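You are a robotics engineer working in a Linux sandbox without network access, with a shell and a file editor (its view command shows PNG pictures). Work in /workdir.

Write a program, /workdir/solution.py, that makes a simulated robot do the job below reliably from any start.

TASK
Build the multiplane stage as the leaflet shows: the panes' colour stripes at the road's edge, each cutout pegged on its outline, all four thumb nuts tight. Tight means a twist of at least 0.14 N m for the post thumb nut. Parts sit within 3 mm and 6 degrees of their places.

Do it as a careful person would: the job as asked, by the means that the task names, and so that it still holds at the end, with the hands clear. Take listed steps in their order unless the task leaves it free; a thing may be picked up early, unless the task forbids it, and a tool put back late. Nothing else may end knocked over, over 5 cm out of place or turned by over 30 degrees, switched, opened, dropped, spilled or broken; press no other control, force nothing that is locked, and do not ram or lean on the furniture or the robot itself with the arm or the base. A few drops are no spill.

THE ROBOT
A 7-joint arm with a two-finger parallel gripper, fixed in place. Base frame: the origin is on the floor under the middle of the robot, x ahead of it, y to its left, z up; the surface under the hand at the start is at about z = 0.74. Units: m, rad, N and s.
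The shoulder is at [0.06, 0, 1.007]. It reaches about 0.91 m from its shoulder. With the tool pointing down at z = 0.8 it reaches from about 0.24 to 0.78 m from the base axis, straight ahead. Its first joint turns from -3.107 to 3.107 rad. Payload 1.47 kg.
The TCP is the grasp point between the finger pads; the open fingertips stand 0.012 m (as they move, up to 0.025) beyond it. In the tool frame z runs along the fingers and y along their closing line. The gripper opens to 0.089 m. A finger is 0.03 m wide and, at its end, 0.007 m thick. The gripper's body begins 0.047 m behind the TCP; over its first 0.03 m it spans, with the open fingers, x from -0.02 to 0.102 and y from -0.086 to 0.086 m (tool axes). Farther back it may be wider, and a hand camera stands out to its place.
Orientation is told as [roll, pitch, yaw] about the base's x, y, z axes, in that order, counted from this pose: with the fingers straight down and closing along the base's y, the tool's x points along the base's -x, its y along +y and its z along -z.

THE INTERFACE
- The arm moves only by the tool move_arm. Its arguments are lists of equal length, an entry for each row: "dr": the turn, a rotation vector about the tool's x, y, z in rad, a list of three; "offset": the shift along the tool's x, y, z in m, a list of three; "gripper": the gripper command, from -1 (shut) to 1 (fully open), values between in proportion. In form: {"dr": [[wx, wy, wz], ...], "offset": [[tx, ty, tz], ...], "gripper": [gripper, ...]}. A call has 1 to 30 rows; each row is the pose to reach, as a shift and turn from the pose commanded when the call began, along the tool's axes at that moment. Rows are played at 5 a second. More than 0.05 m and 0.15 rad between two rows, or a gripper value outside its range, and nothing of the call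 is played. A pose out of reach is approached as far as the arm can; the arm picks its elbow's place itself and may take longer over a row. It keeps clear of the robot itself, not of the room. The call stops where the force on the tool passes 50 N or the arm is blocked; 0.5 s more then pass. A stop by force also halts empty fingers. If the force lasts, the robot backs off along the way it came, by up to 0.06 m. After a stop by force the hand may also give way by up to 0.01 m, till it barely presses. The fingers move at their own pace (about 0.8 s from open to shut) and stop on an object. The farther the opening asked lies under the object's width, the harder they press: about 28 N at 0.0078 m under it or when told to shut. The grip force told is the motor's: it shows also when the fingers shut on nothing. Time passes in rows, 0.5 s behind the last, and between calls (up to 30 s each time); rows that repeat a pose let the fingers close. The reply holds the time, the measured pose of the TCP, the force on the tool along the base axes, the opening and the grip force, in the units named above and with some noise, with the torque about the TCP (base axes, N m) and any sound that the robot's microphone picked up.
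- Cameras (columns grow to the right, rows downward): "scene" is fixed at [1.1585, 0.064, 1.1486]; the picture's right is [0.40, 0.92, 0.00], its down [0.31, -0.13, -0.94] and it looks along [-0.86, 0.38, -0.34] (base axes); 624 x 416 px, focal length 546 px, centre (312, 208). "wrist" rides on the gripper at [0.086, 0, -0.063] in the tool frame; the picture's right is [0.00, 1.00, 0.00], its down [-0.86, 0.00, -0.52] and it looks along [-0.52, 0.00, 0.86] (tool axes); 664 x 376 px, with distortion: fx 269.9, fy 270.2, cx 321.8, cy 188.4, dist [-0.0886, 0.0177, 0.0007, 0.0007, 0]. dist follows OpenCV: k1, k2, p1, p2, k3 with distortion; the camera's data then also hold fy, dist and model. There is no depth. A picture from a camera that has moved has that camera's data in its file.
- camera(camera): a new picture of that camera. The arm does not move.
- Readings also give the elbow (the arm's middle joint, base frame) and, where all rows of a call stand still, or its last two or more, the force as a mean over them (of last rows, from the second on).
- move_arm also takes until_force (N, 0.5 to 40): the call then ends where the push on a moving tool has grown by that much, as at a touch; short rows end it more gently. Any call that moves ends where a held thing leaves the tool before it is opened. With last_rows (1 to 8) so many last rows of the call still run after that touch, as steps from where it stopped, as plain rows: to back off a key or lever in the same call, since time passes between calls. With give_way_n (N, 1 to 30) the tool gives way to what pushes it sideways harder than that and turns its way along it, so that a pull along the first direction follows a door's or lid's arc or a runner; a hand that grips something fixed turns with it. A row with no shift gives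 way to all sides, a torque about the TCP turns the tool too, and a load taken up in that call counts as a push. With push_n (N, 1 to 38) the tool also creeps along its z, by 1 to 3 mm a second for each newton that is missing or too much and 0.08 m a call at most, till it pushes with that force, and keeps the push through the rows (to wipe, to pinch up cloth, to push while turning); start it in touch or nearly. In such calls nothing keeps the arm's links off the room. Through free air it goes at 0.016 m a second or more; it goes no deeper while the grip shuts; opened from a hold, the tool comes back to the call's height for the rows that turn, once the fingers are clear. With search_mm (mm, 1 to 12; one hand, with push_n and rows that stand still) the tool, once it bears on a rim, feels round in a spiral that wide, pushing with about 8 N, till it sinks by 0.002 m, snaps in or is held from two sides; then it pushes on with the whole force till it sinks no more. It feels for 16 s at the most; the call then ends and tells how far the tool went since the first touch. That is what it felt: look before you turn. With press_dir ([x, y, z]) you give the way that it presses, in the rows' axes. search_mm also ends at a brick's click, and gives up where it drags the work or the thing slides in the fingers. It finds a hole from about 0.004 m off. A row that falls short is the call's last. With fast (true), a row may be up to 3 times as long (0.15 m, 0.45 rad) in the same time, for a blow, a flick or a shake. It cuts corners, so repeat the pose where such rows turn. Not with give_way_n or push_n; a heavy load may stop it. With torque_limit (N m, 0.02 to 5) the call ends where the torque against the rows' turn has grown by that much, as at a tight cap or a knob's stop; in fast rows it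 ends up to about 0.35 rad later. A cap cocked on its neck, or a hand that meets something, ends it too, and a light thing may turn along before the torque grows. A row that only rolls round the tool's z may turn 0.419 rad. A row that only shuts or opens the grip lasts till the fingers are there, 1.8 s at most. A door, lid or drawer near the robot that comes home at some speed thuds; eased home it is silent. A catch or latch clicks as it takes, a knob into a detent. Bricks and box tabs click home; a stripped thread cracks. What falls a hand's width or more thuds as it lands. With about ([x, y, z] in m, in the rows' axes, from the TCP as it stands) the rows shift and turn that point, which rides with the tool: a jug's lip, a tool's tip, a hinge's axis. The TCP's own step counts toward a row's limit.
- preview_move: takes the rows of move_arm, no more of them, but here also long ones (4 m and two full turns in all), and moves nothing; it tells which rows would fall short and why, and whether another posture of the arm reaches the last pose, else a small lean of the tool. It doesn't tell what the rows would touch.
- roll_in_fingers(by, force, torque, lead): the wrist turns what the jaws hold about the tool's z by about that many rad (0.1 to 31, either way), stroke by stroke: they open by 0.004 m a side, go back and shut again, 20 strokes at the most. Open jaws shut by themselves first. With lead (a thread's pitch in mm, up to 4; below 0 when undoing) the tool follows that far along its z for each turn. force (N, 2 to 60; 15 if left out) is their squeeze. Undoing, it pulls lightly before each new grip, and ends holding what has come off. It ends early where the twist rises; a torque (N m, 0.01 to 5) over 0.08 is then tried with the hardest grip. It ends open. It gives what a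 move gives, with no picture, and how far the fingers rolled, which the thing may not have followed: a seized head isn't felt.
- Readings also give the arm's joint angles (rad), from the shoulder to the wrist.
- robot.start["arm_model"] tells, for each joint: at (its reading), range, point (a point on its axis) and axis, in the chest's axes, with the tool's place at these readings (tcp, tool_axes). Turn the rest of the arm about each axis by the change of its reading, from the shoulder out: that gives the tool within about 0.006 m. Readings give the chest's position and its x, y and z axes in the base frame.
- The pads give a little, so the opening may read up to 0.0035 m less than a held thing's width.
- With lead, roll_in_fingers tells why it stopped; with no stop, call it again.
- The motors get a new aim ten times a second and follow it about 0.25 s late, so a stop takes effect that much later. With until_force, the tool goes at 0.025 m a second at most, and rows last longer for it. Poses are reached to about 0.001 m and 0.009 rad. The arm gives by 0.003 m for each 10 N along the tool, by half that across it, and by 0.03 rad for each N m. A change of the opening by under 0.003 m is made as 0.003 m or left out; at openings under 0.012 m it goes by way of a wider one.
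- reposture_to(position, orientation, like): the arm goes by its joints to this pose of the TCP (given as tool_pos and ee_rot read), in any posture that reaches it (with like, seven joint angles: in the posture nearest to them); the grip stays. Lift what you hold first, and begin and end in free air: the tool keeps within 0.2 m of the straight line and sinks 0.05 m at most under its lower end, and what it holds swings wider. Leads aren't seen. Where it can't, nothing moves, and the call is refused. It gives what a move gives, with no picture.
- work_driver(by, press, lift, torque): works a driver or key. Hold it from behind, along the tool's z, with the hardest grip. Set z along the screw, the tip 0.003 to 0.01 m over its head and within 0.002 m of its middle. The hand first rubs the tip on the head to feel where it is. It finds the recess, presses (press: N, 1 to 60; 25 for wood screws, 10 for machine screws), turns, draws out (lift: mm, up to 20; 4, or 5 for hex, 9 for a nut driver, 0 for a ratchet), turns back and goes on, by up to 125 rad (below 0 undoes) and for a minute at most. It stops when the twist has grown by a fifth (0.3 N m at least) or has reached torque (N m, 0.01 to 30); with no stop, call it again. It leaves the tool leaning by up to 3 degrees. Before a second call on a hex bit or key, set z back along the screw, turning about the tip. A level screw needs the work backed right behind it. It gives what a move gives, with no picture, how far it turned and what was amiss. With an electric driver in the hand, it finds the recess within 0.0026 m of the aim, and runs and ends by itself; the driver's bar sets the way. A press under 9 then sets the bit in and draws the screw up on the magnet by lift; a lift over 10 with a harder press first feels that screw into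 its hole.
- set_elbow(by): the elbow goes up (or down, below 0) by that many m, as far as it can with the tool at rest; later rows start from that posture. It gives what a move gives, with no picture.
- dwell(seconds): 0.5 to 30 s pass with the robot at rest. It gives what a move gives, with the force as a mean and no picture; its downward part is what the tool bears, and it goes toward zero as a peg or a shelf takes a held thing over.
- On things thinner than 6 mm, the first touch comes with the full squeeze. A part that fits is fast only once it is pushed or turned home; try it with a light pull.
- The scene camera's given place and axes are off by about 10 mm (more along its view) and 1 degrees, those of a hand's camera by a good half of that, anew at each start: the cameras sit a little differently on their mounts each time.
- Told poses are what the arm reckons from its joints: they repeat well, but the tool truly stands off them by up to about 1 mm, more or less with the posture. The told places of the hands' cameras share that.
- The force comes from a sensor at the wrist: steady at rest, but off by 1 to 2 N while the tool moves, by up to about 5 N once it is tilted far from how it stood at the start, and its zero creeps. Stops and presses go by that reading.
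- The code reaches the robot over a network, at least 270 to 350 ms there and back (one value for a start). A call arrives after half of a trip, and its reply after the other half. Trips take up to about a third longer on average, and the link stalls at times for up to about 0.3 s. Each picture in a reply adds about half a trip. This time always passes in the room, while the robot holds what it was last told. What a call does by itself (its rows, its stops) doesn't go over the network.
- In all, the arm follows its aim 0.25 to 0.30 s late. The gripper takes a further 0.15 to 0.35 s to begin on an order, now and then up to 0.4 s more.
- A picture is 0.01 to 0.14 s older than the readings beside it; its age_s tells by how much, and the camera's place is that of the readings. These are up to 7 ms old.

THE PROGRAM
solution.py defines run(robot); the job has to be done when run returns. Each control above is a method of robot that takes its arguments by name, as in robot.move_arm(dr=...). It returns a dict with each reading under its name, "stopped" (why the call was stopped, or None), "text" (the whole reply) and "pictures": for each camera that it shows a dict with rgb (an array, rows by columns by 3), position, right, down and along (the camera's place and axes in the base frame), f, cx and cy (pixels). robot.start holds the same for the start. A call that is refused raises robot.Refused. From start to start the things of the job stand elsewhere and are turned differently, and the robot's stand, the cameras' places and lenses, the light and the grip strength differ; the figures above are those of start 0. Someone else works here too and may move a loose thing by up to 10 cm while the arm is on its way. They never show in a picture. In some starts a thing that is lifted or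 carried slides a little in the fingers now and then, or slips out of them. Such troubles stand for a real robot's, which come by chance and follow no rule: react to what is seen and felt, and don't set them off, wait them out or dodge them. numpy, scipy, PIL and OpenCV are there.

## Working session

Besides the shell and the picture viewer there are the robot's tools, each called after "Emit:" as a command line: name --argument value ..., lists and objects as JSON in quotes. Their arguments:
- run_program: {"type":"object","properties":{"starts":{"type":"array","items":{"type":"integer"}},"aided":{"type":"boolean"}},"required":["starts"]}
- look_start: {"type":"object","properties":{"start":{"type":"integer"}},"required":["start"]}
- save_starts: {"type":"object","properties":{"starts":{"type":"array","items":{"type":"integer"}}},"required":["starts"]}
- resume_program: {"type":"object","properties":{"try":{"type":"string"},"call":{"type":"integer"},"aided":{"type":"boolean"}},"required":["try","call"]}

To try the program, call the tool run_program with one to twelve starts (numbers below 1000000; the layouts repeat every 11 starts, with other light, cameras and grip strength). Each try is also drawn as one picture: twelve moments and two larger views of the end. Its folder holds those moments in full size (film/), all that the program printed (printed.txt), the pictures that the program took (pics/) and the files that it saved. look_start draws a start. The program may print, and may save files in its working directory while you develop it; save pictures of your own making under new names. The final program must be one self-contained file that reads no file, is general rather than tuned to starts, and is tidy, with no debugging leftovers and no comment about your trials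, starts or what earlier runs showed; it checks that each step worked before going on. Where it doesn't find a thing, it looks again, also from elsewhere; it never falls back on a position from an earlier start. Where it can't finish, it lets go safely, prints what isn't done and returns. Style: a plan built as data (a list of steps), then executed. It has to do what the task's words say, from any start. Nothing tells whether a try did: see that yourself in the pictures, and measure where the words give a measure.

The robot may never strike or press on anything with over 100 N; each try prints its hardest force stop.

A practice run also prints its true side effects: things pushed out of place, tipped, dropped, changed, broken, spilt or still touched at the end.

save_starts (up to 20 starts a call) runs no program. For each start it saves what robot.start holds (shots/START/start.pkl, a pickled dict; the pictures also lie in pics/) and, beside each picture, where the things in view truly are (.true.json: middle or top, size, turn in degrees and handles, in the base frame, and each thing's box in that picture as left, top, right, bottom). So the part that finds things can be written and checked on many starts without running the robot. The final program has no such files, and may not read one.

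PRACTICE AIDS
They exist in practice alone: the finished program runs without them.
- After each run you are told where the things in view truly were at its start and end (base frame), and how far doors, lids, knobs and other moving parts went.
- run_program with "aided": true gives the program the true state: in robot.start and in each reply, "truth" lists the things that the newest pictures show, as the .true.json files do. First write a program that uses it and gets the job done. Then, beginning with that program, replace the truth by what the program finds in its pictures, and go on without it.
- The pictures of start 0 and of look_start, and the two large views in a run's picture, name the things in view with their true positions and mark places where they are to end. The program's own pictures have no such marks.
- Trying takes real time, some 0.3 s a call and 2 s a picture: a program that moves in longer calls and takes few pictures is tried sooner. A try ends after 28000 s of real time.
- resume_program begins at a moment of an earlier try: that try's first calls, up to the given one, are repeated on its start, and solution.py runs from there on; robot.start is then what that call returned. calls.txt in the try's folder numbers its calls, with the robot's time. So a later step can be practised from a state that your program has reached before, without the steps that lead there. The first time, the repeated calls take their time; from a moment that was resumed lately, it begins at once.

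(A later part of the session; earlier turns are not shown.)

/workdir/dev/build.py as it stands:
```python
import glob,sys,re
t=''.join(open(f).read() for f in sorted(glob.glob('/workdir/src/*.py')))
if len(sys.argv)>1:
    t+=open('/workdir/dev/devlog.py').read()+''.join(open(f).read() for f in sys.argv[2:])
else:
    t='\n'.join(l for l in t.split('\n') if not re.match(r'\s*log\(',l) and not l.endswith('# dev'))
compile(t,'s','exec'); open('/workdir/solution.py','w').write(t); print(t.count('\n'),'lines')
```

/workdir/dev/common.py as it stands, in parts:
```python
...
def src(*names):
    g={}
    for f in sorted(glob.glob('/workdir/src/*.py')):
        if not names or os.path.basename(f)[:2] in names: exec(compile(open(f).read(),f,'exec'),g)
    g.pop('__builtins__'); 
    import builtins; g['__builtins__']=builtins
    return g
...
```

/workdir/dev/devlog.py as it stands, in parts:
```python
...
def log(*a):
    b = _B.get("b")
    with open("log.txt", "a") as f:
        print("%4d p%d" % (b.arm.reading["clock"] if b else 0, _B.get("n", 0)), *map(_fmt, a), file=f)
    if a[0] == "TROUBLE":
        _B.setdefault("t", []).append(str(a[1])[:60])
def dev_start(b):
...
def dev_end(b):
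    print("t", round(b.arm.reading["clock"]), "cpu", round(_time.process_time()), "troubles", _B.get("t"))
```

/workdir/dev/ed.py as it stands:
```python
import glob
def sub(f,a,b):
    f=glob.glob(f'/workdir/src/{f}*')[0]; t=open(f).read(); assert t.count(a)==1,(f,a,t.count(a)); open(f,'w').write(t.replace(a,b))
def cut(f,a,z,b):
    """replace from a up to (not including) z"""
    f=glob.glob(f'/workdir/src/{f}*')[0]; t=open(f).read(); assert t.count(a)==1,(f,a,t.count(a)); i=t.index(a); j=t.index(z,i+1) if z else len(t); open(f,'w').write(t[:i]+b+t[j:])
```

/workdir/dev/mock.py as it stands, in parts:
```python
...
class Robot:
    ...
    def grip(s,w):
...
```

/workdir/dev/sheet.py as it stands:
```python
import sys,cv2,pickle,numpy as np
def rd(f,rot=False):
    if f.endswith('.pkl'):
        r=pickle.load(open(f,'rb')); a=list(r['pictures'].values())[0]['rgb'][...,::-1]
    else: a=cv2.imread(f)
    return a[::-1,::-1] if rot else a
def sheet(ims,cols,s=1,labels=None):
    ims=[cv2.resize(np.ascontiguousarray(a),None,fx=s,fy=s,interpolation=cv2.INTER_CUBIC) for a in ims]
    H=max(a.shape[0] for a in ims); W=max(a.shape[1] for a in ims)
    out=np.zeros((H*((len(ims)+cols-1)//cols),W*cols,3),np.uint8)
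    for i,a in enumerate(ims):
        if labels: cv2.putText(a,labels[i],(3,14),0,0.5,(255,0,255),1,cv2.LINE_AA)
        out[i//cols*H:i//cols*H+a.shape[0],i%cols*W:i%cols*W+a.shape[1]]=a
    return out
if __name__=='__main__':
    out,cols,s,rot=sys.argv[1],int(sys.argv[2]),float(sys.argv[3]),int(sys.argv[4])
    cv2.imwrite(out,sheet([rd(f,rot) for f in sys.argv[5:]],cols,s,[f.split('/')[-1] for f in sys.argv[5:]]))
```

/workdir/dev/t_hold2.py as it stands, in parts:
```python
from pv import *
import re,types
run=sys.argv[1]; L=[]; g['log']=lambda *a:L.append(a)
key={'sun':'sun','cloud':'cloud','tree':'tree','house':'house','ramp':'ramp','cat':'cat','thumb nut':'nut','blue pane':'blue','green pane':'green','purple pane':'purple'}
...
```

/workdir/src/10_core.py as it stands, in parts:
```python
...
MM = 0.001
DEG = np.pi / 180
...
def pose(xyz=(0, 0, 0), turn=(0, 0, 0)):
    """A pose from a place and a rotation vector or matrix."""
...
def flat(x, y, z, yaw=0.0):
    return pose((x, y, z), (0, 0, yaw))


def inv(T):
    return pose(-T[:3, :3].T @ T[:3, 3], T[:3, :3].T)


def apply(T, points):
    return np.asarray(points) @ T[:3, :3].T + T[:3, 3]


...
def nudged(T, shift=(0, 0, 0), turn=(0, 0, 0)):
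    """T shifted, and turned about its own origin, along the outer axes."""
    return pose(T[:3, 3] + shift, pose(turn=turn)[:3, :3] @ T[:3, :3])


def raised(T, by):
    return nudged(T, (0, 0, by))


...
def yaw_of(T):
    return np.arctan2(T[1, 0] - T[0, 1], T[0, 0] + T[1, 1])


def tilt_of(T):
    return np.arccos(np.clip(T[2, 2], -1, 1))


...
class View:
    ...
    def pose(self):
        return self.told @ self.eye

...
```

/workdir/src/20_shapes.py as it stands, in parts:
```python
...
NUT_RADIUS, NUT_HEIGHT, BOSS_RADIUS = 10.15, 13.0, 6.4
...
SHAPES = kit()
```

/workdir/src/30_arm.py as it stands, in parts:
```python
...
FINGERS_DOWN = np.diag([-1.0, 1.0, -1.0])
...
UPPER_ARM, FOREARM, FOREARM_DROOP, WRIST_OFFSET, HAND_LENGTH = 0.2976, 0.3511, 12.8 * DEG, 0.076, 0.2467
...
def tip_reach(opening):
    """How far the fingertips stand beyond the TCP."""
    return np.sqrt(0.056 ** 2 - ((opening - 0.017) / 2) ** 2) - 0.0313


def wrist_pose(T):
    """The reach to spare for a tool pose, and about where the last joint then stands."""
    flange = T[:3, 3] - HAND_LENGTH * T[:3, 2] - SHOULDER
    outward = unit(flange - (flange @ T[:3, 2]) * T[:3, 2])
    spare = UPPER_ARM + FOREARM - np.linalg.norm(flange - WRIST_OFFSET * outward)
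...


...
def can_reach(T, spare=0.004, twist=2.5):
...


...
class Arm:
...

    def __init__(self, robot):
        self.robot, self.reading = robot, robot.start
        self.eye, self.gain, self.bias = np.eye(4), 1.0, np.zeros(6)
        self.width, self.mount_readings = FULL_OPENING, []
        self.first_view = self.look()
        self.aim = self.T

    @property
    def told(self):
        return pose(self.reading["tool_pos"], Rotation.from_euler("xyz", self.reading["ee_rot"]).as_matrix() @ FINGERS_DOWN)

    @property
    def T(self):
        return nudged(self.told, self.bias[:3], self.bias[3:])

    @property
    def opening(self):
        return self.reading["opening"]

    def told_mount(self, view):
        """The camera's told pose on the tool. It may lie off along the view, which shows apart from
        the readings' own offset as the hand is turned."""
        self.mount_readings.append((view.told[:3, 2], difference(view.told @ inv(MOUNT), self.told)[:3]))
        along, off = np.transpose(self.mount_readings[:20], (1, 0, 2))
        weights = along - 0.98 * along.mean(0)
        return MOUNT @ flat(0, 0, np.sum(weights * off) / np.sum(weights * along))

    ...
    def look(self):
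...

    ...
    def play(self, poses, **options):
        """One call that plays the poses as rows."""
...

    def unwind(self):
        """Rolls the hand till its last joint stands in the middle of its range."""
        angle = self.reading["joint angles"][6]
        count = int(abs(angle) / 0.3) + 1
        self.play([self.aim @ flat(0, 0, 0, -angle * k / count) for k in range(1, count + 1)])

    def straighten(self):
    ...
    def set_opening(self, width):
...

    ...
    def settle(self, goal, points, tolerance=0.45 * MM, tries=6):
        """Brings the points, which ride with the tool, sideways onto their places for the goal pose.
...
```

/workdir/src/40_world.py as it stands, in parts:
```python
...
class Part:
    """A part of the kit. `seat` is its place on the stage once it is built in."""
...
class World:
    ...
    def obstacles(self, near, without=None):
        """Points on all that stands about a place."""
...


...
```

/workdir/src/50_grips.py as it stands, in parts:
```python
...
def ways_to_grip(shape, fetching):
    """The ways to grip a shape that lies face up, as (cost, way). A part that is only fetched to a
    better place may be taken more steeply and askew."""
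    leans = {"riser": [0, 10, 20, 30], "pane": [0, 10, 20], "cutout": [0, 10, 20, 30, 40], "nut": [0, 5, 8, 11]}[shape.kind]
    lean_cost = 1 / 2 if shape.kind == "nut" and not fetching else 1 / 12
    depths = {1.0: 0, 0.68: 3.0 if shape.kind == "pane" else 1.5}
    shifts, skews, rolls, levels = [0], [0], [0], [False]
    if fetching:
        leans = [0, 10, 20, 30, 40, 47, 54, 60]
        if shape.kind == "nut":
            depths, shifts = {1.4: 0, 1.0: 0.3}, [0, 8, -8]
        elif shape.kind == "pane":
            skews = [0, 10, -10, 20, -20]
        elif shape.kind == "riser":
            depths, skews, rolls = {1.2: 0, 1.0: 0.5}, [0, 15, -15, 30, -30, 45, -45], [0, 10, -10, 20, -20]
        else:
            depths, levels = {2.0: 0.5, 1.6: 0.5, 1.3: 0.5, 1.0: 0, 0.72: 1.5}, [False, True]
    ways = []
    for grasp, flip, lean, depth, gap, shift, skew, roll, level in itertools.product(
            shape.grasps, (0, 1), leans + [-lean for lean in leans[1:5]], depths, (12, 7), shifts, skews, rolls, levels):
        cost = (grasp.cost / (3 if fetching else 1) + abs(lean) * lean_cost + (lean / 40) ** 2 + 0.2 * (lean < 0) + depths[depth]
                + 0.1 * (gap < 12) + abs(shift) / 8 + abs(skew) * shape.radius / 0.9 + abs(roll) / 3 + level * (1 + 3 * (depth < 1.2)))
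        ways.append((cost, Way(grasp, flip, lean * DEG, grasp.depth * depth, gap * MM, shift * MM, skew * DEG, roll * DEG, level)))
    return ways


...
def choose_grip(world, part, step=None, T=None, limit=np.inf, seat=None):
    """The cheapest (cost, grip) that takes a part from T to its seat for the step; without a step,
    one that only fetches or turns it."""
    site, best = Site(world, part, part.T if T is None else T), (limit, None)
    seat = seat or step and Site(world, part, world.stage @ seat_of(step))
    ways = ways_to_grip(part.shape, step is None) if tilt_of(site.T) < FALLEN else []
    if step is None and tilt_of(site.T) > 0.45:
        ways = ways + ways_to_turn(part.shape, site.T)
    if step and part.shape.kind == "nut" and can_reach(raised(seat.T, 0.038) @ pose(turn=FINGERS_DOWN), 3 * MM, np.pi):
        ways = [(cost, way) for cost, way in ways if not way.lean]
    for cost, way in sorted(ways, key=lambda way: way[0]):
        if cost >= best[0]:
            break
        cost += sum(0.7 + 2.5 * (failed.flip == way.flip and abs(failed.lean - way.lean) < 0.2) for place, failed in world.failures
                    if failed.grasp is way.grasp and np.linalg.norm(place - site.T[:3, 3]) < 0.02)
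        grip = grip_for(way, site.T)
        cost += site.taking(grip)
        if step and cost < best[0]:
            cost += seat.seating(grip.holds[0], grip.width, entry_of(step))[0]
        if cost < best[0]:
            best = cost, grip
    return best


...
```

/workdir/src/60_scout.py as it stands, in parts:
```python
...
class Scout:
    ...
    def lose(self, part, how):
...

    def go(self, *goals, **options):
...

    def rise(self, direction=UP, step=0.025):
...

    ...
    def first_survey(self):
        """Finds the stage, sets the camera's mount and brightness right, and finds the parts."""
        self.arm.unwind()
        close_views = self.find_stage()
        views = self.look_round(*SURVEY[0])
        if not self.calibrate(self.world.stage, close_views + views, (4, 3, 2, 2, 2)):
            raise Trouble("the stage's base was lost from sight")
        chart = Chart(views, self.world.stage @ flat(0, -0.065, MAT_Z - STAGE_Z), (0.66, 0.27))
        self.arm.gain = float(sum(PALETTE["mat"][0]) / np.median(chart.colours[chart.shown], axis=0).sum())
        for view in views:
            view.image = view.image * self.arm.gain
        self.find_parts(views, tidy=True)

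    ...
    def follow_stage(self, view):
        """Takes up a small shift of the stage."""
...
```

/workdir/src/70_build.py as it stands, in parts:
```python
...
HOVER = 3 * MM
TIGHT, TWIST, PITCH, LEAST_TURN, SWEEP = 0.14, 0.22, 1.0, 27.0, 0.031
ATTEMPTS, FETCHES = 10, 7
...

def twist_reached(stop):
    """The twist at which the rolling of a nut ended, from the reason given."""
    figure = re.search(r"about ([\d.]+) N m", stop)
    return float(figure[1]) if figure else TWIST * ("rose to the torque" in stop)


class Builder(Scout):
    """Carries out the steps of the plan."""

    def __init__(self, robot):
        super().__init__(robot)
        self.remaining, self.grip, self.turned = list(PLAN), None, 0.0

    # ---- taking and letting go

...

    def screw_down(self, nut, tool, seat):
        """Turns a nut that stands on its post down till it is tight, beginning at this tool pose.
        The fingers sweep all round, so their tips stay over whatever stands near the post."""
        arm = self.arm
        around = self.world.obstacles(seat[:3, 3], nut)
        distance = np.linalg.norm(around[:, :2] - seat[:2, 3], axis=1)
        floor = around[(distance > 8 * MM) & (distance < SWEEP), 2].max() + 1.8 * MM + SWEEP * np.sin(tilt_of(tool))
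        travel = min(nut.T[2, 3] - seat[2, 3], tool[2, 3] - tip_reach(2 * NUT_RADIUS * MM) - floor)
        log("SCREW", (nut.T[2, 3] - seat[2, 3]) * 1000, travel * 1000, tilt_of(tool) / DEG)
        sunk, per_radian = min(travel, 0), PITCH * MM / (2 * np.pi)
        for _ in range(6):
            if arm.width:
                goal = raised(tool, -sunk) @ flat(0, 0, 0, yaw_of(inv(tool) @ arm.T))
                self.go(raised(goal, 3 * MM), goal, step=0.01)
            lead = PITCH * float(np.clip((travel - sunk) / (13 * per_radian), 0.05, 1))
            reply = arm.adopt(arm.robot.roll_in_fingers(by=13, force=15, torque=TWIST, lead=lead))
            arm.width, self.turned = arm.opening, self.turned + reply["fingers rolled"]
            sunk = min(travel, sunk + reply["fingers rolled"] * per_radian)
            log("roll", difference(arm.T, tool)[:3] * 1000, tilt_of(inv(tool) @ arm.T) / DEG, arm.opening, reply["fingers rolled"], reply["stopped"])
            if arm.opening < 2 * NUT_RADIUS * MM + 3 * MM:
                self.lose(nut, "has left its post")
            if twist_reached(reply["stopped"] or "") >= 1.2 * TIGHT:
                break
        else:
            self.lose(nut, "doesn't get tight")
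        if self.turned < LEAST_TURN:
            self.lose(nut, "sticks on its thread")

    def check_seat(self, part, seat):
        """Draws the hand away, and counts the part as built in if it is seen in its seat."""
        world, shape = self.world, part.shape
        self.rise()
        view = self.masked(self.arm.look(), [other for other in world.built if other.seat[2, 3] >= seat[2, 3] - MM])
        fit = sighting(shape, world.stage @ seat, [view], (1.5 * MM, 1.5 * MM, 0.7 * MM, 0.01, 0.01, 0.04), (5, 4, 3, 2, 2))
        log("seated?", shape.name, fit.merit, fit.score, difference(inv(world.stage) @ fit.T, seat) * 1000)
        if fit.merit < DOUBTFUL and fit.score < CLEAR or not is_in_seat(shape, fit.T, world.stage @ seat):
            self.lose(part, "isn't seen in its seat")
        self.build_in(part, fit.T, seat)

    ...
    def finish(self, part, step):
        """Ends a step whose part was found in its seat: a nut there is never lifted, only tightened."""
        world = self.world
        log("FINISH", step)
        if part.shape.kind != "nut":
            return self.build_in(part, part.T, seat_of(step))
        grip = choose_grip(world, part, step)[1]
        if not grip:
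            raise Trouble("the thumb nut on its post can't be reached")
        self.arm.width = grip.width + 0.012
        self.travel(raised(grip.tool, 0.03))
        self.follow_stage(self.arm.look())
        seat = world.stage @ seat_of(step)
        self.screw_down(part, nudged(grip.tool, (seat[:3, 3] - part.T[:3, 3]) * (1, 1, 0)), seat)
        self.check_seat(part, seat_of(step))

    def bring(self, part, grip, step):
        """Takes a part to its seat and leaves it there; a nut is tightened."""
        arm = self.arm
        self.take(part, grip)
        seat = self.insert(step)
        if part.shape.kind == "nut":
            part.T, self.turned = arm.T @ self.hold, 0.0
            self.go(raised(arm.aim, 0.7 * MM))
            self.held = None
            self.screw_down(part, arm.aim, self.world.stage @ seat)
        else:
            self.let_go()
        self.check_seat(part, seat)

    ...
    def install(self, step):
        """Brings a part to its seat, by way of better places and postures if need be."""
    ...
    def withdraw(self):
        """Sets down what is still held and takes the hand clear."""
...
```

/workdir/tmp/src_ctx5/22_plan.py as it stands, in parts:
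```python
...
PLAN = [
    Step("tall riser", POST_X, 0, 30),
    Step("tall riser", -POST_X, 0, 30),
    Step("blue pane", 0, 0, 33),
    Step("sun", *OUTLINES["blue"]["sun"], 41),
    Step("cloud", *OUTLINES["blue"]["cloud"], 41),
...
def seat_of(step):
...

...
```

```bash
cd /workdir/dev;  export OMP_NUM_THREADS=1; python - <<'E'
from ed import *
sub('30','''    def unwind(self):
        """Rolls the hand till its last joint stands in the middle of its range."""
        angle = self.reading["joint angles"][6]
        count = int(abs(angle) / 0.3) + 1
        self.play([self.aim @ flat(0, 0, 0, -angle * k / count) for k in range(1, count + 1)])
''','''    def roll_to(self, angle, lead=0.0, **options):
        """Rolls the hand till its last joint stands at the angle, going ahead by the lead for each turn."""
        turns = np.linspace(0, angle - self.roll, int(abs(angle - self.roll) / 0.4) + 2)[1:]
        return self.play([self.aim @ flat(0, 0, lead * turn / (2 * np.pi), turn) for turn in turns], **options)
''')
sub('30','''    def told_mount(self''','''    @property
    def roll(self):
        return self.reading["joint angles"][6]

    @property
    def twist(self):
        """The torque on the tool against its roll."""
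        return -self.T[:3, 2] @ self.reading["ft_torque"]

    def told_mount(self''')
sub('60','self.arm.unwind()','self.arm.roll_to(0)')
cut('70','def twist_reached','class Builder','')
cut('70','    def screw_down(','    def check_seat','''    def screw_down(self, nut, seat):
        """Turns a nut that stands on its post, between the fingers, down till it is tight.
        The fingers sweep all round, so their tips stay over whatever stands near the post."""
        arm, width = self.arm, 2 * NUT_RADIUS * MM
        around = self.world.obstacles(seat[:3, 3], nut)
        distance = np.linalg.norm(around[:, :2] - seat[:2, 3], axis=1)
        floor = around[(distance > 8 * MM) & (distance < SWEEP), 2].max() + 1.8 * MM + SWEEP * np.sin(tilt_of(arm.aim))
        tips = pose((*seat[:2, 3], max(floor, seat[2, 3] - 8 * MM) + PITCH), arm.aim[:3, :3])
        log("SCREW", (nut.T[2, 3] - seat[2, 3]) * 1000, (tips[2, 3] - seat[2, 3]) * 1000, tilt_of(arm.aim) / DEG)
        for _ in range(STROKES):
            arm.set_opening(0)
            state("shut", arm, tips)  # dev
            if abs(arm.opening - width) > 4 * MM:
                arm.set_opening(width + 0.012)
                self.lose(nut, "has left its post")
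            start = arm.roll
            arm.roll_to(SWING, PITCH, torque_limit=TWIST)
            state("rolled", arm, tips)  # dev
            self.turned, twist = self.turned + arm.roll - start, arm.twist
            arm.set_opening(width + 8 * MM)
            state("opened", arm, tips)  # dev
            twist -= arm.twist
            log("stroke", self.turned, twist)
            if twist >= 1.2 * TIGHT:
                break
            arm.roll_to(-SWING)
            tool = tips @ flat(0, 0, -tip_reach(width), yaw_of(inv(tips) @ arm.T))
            self.go(raised(tool, 2 * MM), tool, step=0.01)
            arm.settle(tool, [(0, 0, tip_reach(width))], 0.6 * MM, 2)
        else:
            self.lose(nut, "doesn't get tight")
        if self.turned < LEAST_TURN:
            self.lose(nut, "sticks on its thread")

''')
sub('70','TIGHT, TWIST, PITCH, LEAST_TURN, SWEEP = 0.14, 0.22, 1.0, 27.0, 0.031','TIGHT, TWIST, PITCH, LEAST_TURN, SWEEP, SWING, STROKES = 0.14, 0.22, 1.0 * MM, 27.0, 0.031, 2.6, 12')
sub('70','''        self.screw_down(part, nudged(grip.tool, (seat[:3, 3] - part.T[:3, 3]) * (1, 1, 0)), seat)
''','''        self.go(nudged(grip.tool, (seat[:3, 3] - part.T[:3, 3]) * (1, 1, 0)), step=0.01)
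        self.screw_down(part, seat)
''')
sub('70','self.screw_down(part, arm.aim, self.world.stage @ seat)','self.screw_down(part, self.world.stage @ seat)')
sub('50','''"nut": [0, 5, 8, 11]}[shape.kind]
    lean_cost = 1 / 2 if shape.kind == "nut" and not fetching else 1 / 12
''','''"nut": [0, 2, 4, 6, 8, 11]}[shape.kind]
''')
sub('50','abs(lean) * lean_cost','abs(lean) / 12')
sub('50','''    if step and part.shape.kind == "nut" and can_reach(raised(seat.T, 0.038) @ pose(turn=FINGERS_DOWN), 3 * MM, np.pi):
        ways = [(cost, way) for cost, way in ways if not way.lean]
''','''    if step and part.shape.kind == "nut":
        needed = max(0, 4 * MM - wrist_pose(raised(seat.T, 0.032) @ pose(turn=FINGERS_DOWN))[0]) / HAND_LENGTH
        ways = [(cost, way) for cost, way in ways if abs(way.lean) < needed + 2 * DEG * bool(needed) + 1e-6]
''')
sub('10','import re\n','')
E
cat >> devlog.py <<'E'
def state(tag, arm, tips):
    r = arm.reading
    log("  ", tag, "q7", r["joint angles"][6], (apply(arm.T, (0, 0, tip_reach(0.0205))) - tips[:3, 3]) * 1000, "F", np.array(r["ft_force"]), "M", np.array(r["ft_torque"]) * 100, arm.opening * 1000, r["grasp_force"], r["stopped"])
E
cat > x6.py <<'E'


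def run(robot):
    b = Builder(robot); dev_start(b); arm = b.arm
    b.first_survey(); w = b.world
    global STROKES
    STROKES = 5
    for step in (PLAN[-3], PLAN[-4]):
        try:
            b.remaining = [step] + PLAN[-2:]
            b.install(step)
        except Trouble as t:
            log("TROUBLE", t)
            b.rise(); v = arm.look(); b.follow_stage(v)
            w.parts.append(Part(SHAPES["thumb nut"], w.stage @ seat_of(step), seat_of(step)))
    b.withdraw(); arm.look(); dev_end(b)
E
cd ..; python dev/build.py dev dev/x6.py; cat > dev/s_.py <<'E'
from common import *
g=src(); globals().update(g)
for S in [(351,520,0),(615.6,332.5,-45),(451,518.5,0),(350,571,0),(670,0,-90),(300,570,0),(470,-300,-90)]:
    S=flat(S[0]*MM,S[1]*MM,.759,S[2]*DEG)
    print([round((4*MM-wrist_pose(raised(S@seat_of(s),.032)@pose(turn=FINGERS_DOWN))[0])/HAND_LENGTH/DEG,1) for s in PLAN[-4:]])
E
cd dev; python s_.py
```

```text
2189 lines
[np.float64(-42.7), np.float64(-7.6), np.float64(-22.8), np.float64(-25.4)]
[np.float64(-27.8), np.float64(1.4), np.float64(-6.2), np.float64(-19.1)]
[np.float64(-32.0), np.float64(5.6), np.float64(-13.5), np.float64(-10.7)]
[np.float64(-32.3), np.float64(2.2), np.float64(-12.0), np.float64(-16.2)]
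[np.float64(-32.1), np.float64(-10.6), np.float64(-10.6), np.float64(-32.1)]
[np.float64(-36.4), np.float64(-3.5), np.float64(-15.6), np.float64(-22.6)]
[np.float64(-63.3), np.float64(-26.6), np.float64(-44.7), np.float64(-42.5)]
```

Emit:
run_program --starts '[88,90,91]' --aided true

```text
start 88: the program ran to its end; ended at 258 s after 130 calls; force stops 0; side effects: none; picture: runs/019_start88/film.png
truly, at the start (base frame, m): tall riser middle [0.503, 0.392, 0.764], turned 9.0 degrees; tall riser middle [0.605, 0.37, 0.764], turned 0.0 degrees; pane with blue grips middle [0.555, 0.535, 0.765], turned 0.0 degrees; cloud cutout middle [0.357, 0.393, 0.758], turned 93.0 degrees; sun cutout middle [0.205, 0.323, 0.758], turned 0.0 degrees; medium riser middle [0.419, 0.34, 0.761], turned 175.0 degrees; medium riser middle [0.565, 0.37, 0.761], turned 0.0 degrees; pane with green grips middle [0.049, 0.344, 0.765], turned 170.0 degrees; house cutout middle [0.29, 0.323, 0.758], turned 0.0 degrees; tree cutout middle [0.205, 0.395, 0.758], turned 0.0 degrees; low riser middle [0.721, 0.486, 0.749], turned -28.0 degrees; low riser middle [0.645, 0.37, 0.758], turned 0.0 degrees; pane with purple grips middle [0.045, 0.535, 0.765], turned 0.0 degrees; skating cat cutout middle [0.376, 0.323, 0.758], turned 0.0 degrees; ramp cutout middle [0.289, 0.396, 0.758], turned 0.0 degrees; post thumb nut middle [0.184, 0.449, 0.755], turned -58.0 degrees
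truly, at the end (base frame, m): tall riser middle [0.503, 0.392, 0.764], turned 9.0 degrees; tall riser middle [0.605, 0.37, 0.764], turned 0.0 degrees; pane with blue grips middle [0.555, 0.535, 0.765], turned 0.0 degrees; cloud cutout middle [0.357, 0.393, 0.758], turned 93.0 degrees; sun cutout middle [0.205, 0.323, 0.758], turned 0.0 degrees; medium riser middle [0.419, 0.34, 0.761], turned 175.0 degrees; medium riser middle [0.565, 0.37, 0.761], turned 0.0 degrees; pane with green grips middle [0.049, 0.344, 0.765], turned 170.0 degrees; house cutout middle [0.29, 0.323, 0.758], turned 0.0 degrees; tree cutout middle [0.205, 0.395, 0.758], turned 0.0 degrees; low riser middle [0.721, 0.486, 0.749], turned -28.0 degrees; low riser middle [0.645, 0.37, 0.758], turned 0.0 degrees; pane with purple grips middle [0.045, 0.535, 0.765], turned 0.0 degrees; skating cat cutout middle [0.376, 0.323, 0.758], turned 0.0 degrees; ramp cutout middle [0.289, 0.396, 0.758], turned 0.0 degrees; post thumb nut middle [0.184, 0.449, 0.755], turned -58.0 degrees
t 257 cpu 20 troubles ["the thumb nut doesn't get tight", "the thumb nut doesn't get tight"]

start 90: the program ran to its end; ended at 358 s after 164 calls; force stops 0; side effects: none; picture: runs/019_start90/film.png
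truly, at the start (base frame, m): tall riser middle [0.635, 0.37, 0.764], turned 0.0 degrees; tall riser middle [0.755, 0.37, 0.764], turned 0.0 degrees; pane with blue grips middle [0.744, 0.545, 0.765], turned 173.0 degrees; cloud cutout middle [0.525, 0.396, 0.758], turned 0.0 degrees; sun cutout middle [0.306, 0.27, 0.751], turned 101.0 degrees; medium riser middle [0.595, 0.37, 0.761], turned 0.0 degrees; medium riser middle [0.715, 0.37, 0.761], turned 0.0 degrees; pane with green grips middle [0.195, 0.365, 0.765], turned 0.0 degrees; house cutout middle [0.442, 0.282, 0.754], turned -29.0 degrees; tree cutout middle [0.355, 0.395, 0.758], turned 0.0 degrees; low riser middle [0.675, 0.37, 0.758], turned 0.0 degrees; low riser middle [0.862, 0.346, 0.754], turned -98.0 degrees; pane with purple grips middle [0.121, 0.582, 0.763], turned 76.0 degrees; skating cat cutout middle [0.526, 0.323, 0.758], turned 0.0 degrees; ramp cutout middle [0.439, 0.396, 0.758], turned 0.0 degrees; post thumb nut middle [0.296, 0.481, 0.755], turned -111.0 degrees
truly, at the end (base frame, m): tall riser middle [0.635, 0.37, 0.764], turned 0.0 degrees; tall riser middle [0.755, 0.37, 0.764], turned 0.0 degrees; pane with blue grips middle [0.744, 0.545, 0.765], turned 173.0 degrees; cloud cutout middle [0.525, 0.396, 0.758], turned 0.0 degrees; sun cutout middle [0.306, 0.27, 0.751], turned 99.0 degrees; medium riser middle [0.595, 0.37, 0.761], turned 0.0 degrees; medium riser middle [0.715, 0.37, 0.761], turned 0.0 degrees; pane with green grips middle [0.195, 0.365, 0.765], turned 0.0 degrees; house cutout middle [0.442, 0.282, 0.754], turned -29.0 degrees; tree cutout middle [0.355, 0.395, 0.758], turned 0.0 degrees; low riser middle [0.675, 0.37, 0.758], turned 0.0 degrees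; low riser middle [0.862, 0.346, 0.754], turned -98.0 degrees; pane with purple grips middle [0.121, 0.582, 0.763], turned 76.0 degrees; skating cat cutout middle [0.526, 0.323, 0.758], turned 0.0 degrees; ramp cutout middle [0.439, 0.396, 0.758], turned 0.0 degrees; post thumb nut middle [0.524, 0.568, 0.848], turned 64.0 degrees
t 357 cpu 59 troubles ["the thumb nut doesn't get tight", "the thumb nut doesn't get tight"]

start 91: the program ran to its end; ended at 258 s after 132 calls; force stops 0; side effects: none; picture: runs/019_start91/film.png
truly, at the start (base frame, m): tall riser middle [0.535, 0.42, 0.764], turned 0.0 degrees; tall riser middle [0.655, 0.42, 0.764], turned 0.0 degrees; pane with blue grips middle [0.605, 0.585, 0.765], turned 0.0 degrees; cloud cutout middle [0.437, 0.47, 0.756], turned 139.0 degrees; sun cutout middle [0.239, 0.325, 0.748], turned 6.0 degrees; medium riser middle [0.495, 0.42, 0.761], turned 0.0 degrees; medium riser middle [0.615, 0.42, 0.761], turned 0.0 degrees; pane with green grips middle [0.095, 0.415, 0.765], turned 0.0 degrees; house cutout middle [0.308, 0.366, 0.756], turned 19.0 degrees; tree cutout middle [0.255, 0.445, 0.758], turned 0.0 degrees; low riser middle [0.575, 0.42, 0.758], turned 0.0 degrees; low riser middle [0.755, 0.439, 0.755], turned -88.0 degrees; pane with purple grips middle [0.095, 0.585, 0.765], turned 0.0 degrees; skating cat cutout middle [0.426, 0.373, 0.758], turned 0.0 degrees; ramp cutout middle [0.339, 0.446, 0.758], turned 0.0 degrees; post thumb nut middle [0.233, 0.532, 0.755], turned 0.0 degrees
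truly, at the end (base frame, m): tall riser middle [0.535, 0.42, 0.764], turned 0.0 degrees; tall riser middle [0.655, 0.42, 0.764], turned 0.0 degrees; pane with blue grips middle [0.605, 0.585, 0.765], turned 0.0 degrees; cloud cutout middle [0.437, 0.47, 0.756], turned 139.0 degrees; sun cutout middle [0.239, 0.324, 0.748], turned 6.0 degrees; medium riser middle [0.495, 0.42, 0.761], turned 0.0 degrees; medium riser middle [0.615, 0.42, 0.761], turned 0.0 degrees; pane with green grips middle [0.095, 0.415, 0.765], turned 0.0 degrees; house cutout middle [0.307, 0.366, 0.756], turned 19.0 degrees; tree cutout middle [0.255, 0.445, 0.758], turned 0.0 degrees; low riser middle [0.575, 0.42, 0.758], turned 0.0 degrees; low riser middle [0.755, 0.439, 0.755], turned -88.0 degrees; pane with purple grips middle [0.095, 0.585, 0.765], turned 0.0 degrees; skating cat cutout middle [0.426, 0.373, 0.758], turned 0.0 degrees; ramp cutout middle [0.339, 0.446, 0.758], turned 0.0 degrees; post thumb nut middle [0.233, 0.532, 0.755], turned 0.0 degrees
t 258 cpu 23 troubles ["the thumb nut doesn't get tight", "the thumb nut doesn't get tight"]
```

```bash
cd /workdir/runs; for s in 88 90; do echo == $s; awk '/INSERT/{f=1} f' 019_start$s/log.txt | head -29 | cut -c1-150; done; echo; grep -h -E "rolled|TROUBLE|stage" 019_start91/log.txt | cut -c1-150
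```

```text
== 88
  79 p16 INSERT thumb nut(74,48) 0.00135
  83 p17 hold 0.752 [0.1 -0.1 0.2 0.1 1.5 0.0] slid 0.762 [-0.0 -0.0 0.3 1.0 10.1 -0.1]
  83 p17 stage 0.662 158 [-0.2 1.6 0.0 -0.0 0.1 1.5]
  85 p17 settled 0.369
  87 p17 lower True 2.76 [-0.3 -0.8 -1.5] [0.03, -0.01, 0.01]
  89 p17 lower True 2.76 [-0.2 -0.2 -0.2] [-0.01, -0.03, 0.01]
  90 p17 SCREW 5.76 -7 180
  91 p17    shut q7 0.073 [0.2 -0.9 5.5] F [0.2 0.0 -3.0] M [2.0 1.0 2.0] 19.5 27.6 None
  93 p17    rolled q7 2.44 [-0.7 -1.6 5.0] F [-0.6 -2.9 -2.5] M [-13.0 4.0 3.0] 19.5 27.7 None
  95 p17    opened q7 2.44 [-0.2 -0.5 5.5] F [0.0 -0.2 -0.1] M [3.0 1.0 1.0] 28.7 0 None
  95 p17 stroke 2.37 0.0194
 103 p17    shut q7 -2.27 [0.4 -0.6 0.1] F [0.0 -1.5 -0.1] M [2.0 -5.0 3.0] 20.8 27.7 None
 107 p17    rolled q7 2.28 [-0.7 -0.1 -1.5] F [-2.2 -0.4 -0.4] M [4.0 -7.0 3.0] 20.8 27.9 None
 108 p17    opened q7 2.27 [0.5 0.2 -0.4] F [-0.2 -0.1 -0.3] M [2.0 -2.0 1.0] 28.4 0 None
 108 p17 stroke 6.91 0.0198
 115 p17    shut q7 -2.27 [0.3 -0.6 -0.3] F [0.1 -0.9 0.1] M [-7.0 -3.0 1.0] 20.8 27.8 None
 119 p17    rolled q7 2.26 [-0.7 0.2 -1.1] F [-2.2 0.9 -0.7] M [3.0 -1.0 -2.0] 20.8 28 None
 122 p17    opened q7 2.26 [-0.3 -0.1 -1.0] F [-0.4 0.0 -0.3] M [-1.0 -5.0 0.0] 28.1 0.1 None
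 122 p17 stroke 11.4 -0.0197
 129 p17    shut q7 -2.27 [0.1 -0.4 0.1] F [-0.1 -1.3 -0.1] M [-2.0 -6.0 1.0] 20.5 27.9 None
 133 p17    rolled q7 2.27 [-1.0 -0.0 -0.7] F [0.2 -0.2 -0.4] M [-1.0 -4.0 1.0] 20.1 27.9 None
 134 p17    opened q7 2.27 [-1.0 -0.0 -0.7] F [-0.5 0.1 -0.6] M [-2.0 -7.0 0.0] 28.1 0.2 None
 134 p17 stroke 16 0.0102
 141 p17    shut q7 -2.27 [0.4 -0.2 -0.0] F [0.6 -1.4 -0.2] M [0.0 -5.0 0.0] 19.5 28.1 None
 145 p17    rolled q7 2.26 [-0.7 0.3 -1.2] F [-3.2 0.5 -0.1] M [3.0 3.0 -2.0] 19.1 27.4 None
 148 p17    opened q7 2.26 [-0.4 0.0 -1.0] F [-0.1 0.1 -0.3] M [-1.0 -1.0 0.0] 28.7 0 None
 148 p17 stroke 20.5 -0.0198
 154 p17 TROUBLE the thumb nut doesn't get tight
 155 p18 stage 0.719 174 [0.7 -1.0 -0.0 0.0 0.0 4.1]
== 90
 172 p25 INSERT thumb nut(74,48) 0.986
 177 p26 hold 0.67 [0.1 0.0 0.1 -0.1 2.1 0.0] slid 0.69 [-0.2 0.0 0.2 0.2 25.1 -0.0]
 177 p26 stage 0.55 163 [0.2 1.3 0.0 -0.0 0.0 1.2]
 184 p26 settled 0.435
 186 p26 lower True 4.23 [-0.2 0.0 0.2] [0.01, -0.02, -0.09]
 188 p26 lower True 4.23 [-0.2 0.2 0.6] [0.02, -0.02, -0.11]
 190 p26 SCREW 6.57 -7 174
 191 p26    shut q7 0.07 [0.1 0.0 7.7] F [-0.5 0.0 -2.4] M [-1.0 -1.0 -15.0] 20 27.7 None
 193 p26    rolled q7 2.52 [-0.3 -0.8 8.2] F [-0.3 -2.1 -2.2] M [-7.0 4.0 -1.0] 19.6 27.8 None
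 196 p26    opened q7 2.51 [0.0 0.2 7.9] F [0.0 0.0 0.1] M [1.0 0.0 0.0] 28.8 0.1 None
 196 p26 stroke 2.45 -0.00673
 203 p26    shut q7 -2.4 [0.3 0.2 0.1] F [0.7 1.1 0.4] M [-7.0 3.0 -2.0] 21.2 27.7 None
 206 p26    rolled q7 2.4 [0.6 -0.7 -1.2] F [2.5 0.7 0.4] M [7.0 8.0 2.0] 20.8 28.1 None
 208 p26    opened q7 2.4 [0.6 -0.2 -1.1] F [-0.2 0.2 -0.1] M [-4.0 -2.0 -1.0] 28.4 0 None
 208 p26 stroke 7.25 0.0145
 215 p26    shut q7 -2.39 [0.9 -1.0 -0.6] F [2.2 -1.3 0.2] M [-16.0 -5.0 -2.0] 20 27.5 None
 218 p26    rolled q7 2.38 [-0.1 0.3 -1.8] F [3.5 2.0 0.2] M [-11.0 29.0 2.0] 20 28.1 None
 220 p26    opened q7 2.38 [0.3 -0.3 -0.8] F [0.1 0.2 -0.1] M [-3.0 1.0 -1.0] 28.8 0 None
 220 p26 stroke 12 0.0152
 229 p26    shut q7 -2.38 [0.4 0.1 0.4] F [0.1 -0.7 0.1] M [-10.0 -6.0 -2.0] 21.2 27.9 None
 233 p26    rolled q7 2.4 [0.8 -0.3 -1.8] F [1.6 1.3 0.4] M [1.0 7.0 -3.0] 20 27.7 None
 235 p26    opened q7 2.4 [-0.1 0.7 -0.6] F [0.1 -0.1 0.2] M [1.0 2.0 0.0] 28.8 0.1 None
 235 p26 stroke 16.8 -0.0333
 243 p26    shut q7 -2.4 [0.4 -1.5 -0.1] F [0.0 -2.4 0.0] M [-11.0 -5.0 -1.0] 21.2 28.2 None
 246 p26    rolled q7 2.38 [0.3 -0.3 -0.6] F [1.6 -1.7 1.2] M [-10.0 13.0 0.0] 20 27.5 None
 248 p26    opened q7 2.38 [0.4 0.2 -0.8] F [0.1 0.1 0.4] M [-2.0 2.0 0.0] 28.8 0 None
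 248 p26 stroke 21.6 -0.0017
 254 p26 TROUBLE the thumb nut doesn't get tight
 256 p27 stage 0.725 156 [-0.3 -1.5 -0.0 0.0 0.0 -1.2]

   6 p2 stage hint 0.685 <346.7 575.9 759.0 y0.0 t0.0>
  84 p17 stage 0.754 144 [-0.1 1.5 -0.0 -0.0 -0.0 0.7]
  97 p17    rolled q7 2.51 [1.7 -0.8 6.0] F [3.2 2.6 -1.8] M [3.0 -9.0 2.0] 19.7 28.6 None
 111 p17    rolled q7 2.42 [1.7 -1.7 -2.0] F [2.4 -1.4 0.1] M [0.0 -6.0 2.0] 20.9 28.2 None
 124 p17    rolled q7 2.42 [1.3 -1.3 -1.6] F [2.9 -0.6 0.0] M [1.0 -4.0 1.0] 19.7 27.8 None
 137 p17    rolled q7 2.41 [1.2 -0.4 -0.8] F [4.4 2.0 0.0] M [8.0 -9.0 2.0] 19.7 28.4 None
 152 p17    rolled q7 2.42 [1.0 -0.3 -1.4] F [4.4 1.7 0.0] M [1.0 -7.0 2.0] 19.7 27.7 None
 161 p17 TROUBLE the thumb nut doesn't get tight
 163 p18 stage 0.783 176 [0.5 -1.1 -0.0 0.0 0.0 -0.7]
 185 p22 stage 0.917 223 [-0.0 0.1 -0.1 0.0 -0.0 -0.6]
 196 p22    rolled q7 2.49 [0.3 -0.8 4.9] F [0.1 -0.6 -3.2] M [1.0 -4.0 1.0] 19.7 28 None
 208 p22    rolled q7 2.32 [0.1 -0.4 -0.6] F [-0.2 0.3 0.0] M [3.0 0.0 0.0] 20.9 28.2 None
 221 p22    rolled q7 2.32 [0.3 -0.2 -0.7] F [-0.2 -0.3 0.1] M [3.0 -2.0 2.0] 20.3 27.8 None
 234 p22    rolled q7 2.31 [0.2 -0.2 -1.1] F [-0.6 -0.6 -0.1] M [-1.0 -2.0 1.0] 19.1 28.3 None
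 247 p22    rolled q7 2.32 [0.1 -0.6 -0.8] F [0.5 -1.9 0.3] M [1.0 -3.0 2.0] 19.1 27.3 None
 253 p22 TROUBLE the thumb nut doesn't get tight
 255 p23 stage 0.747 235 [0.4 0.1 0.0 0.0 -0.0 -0.3]
```

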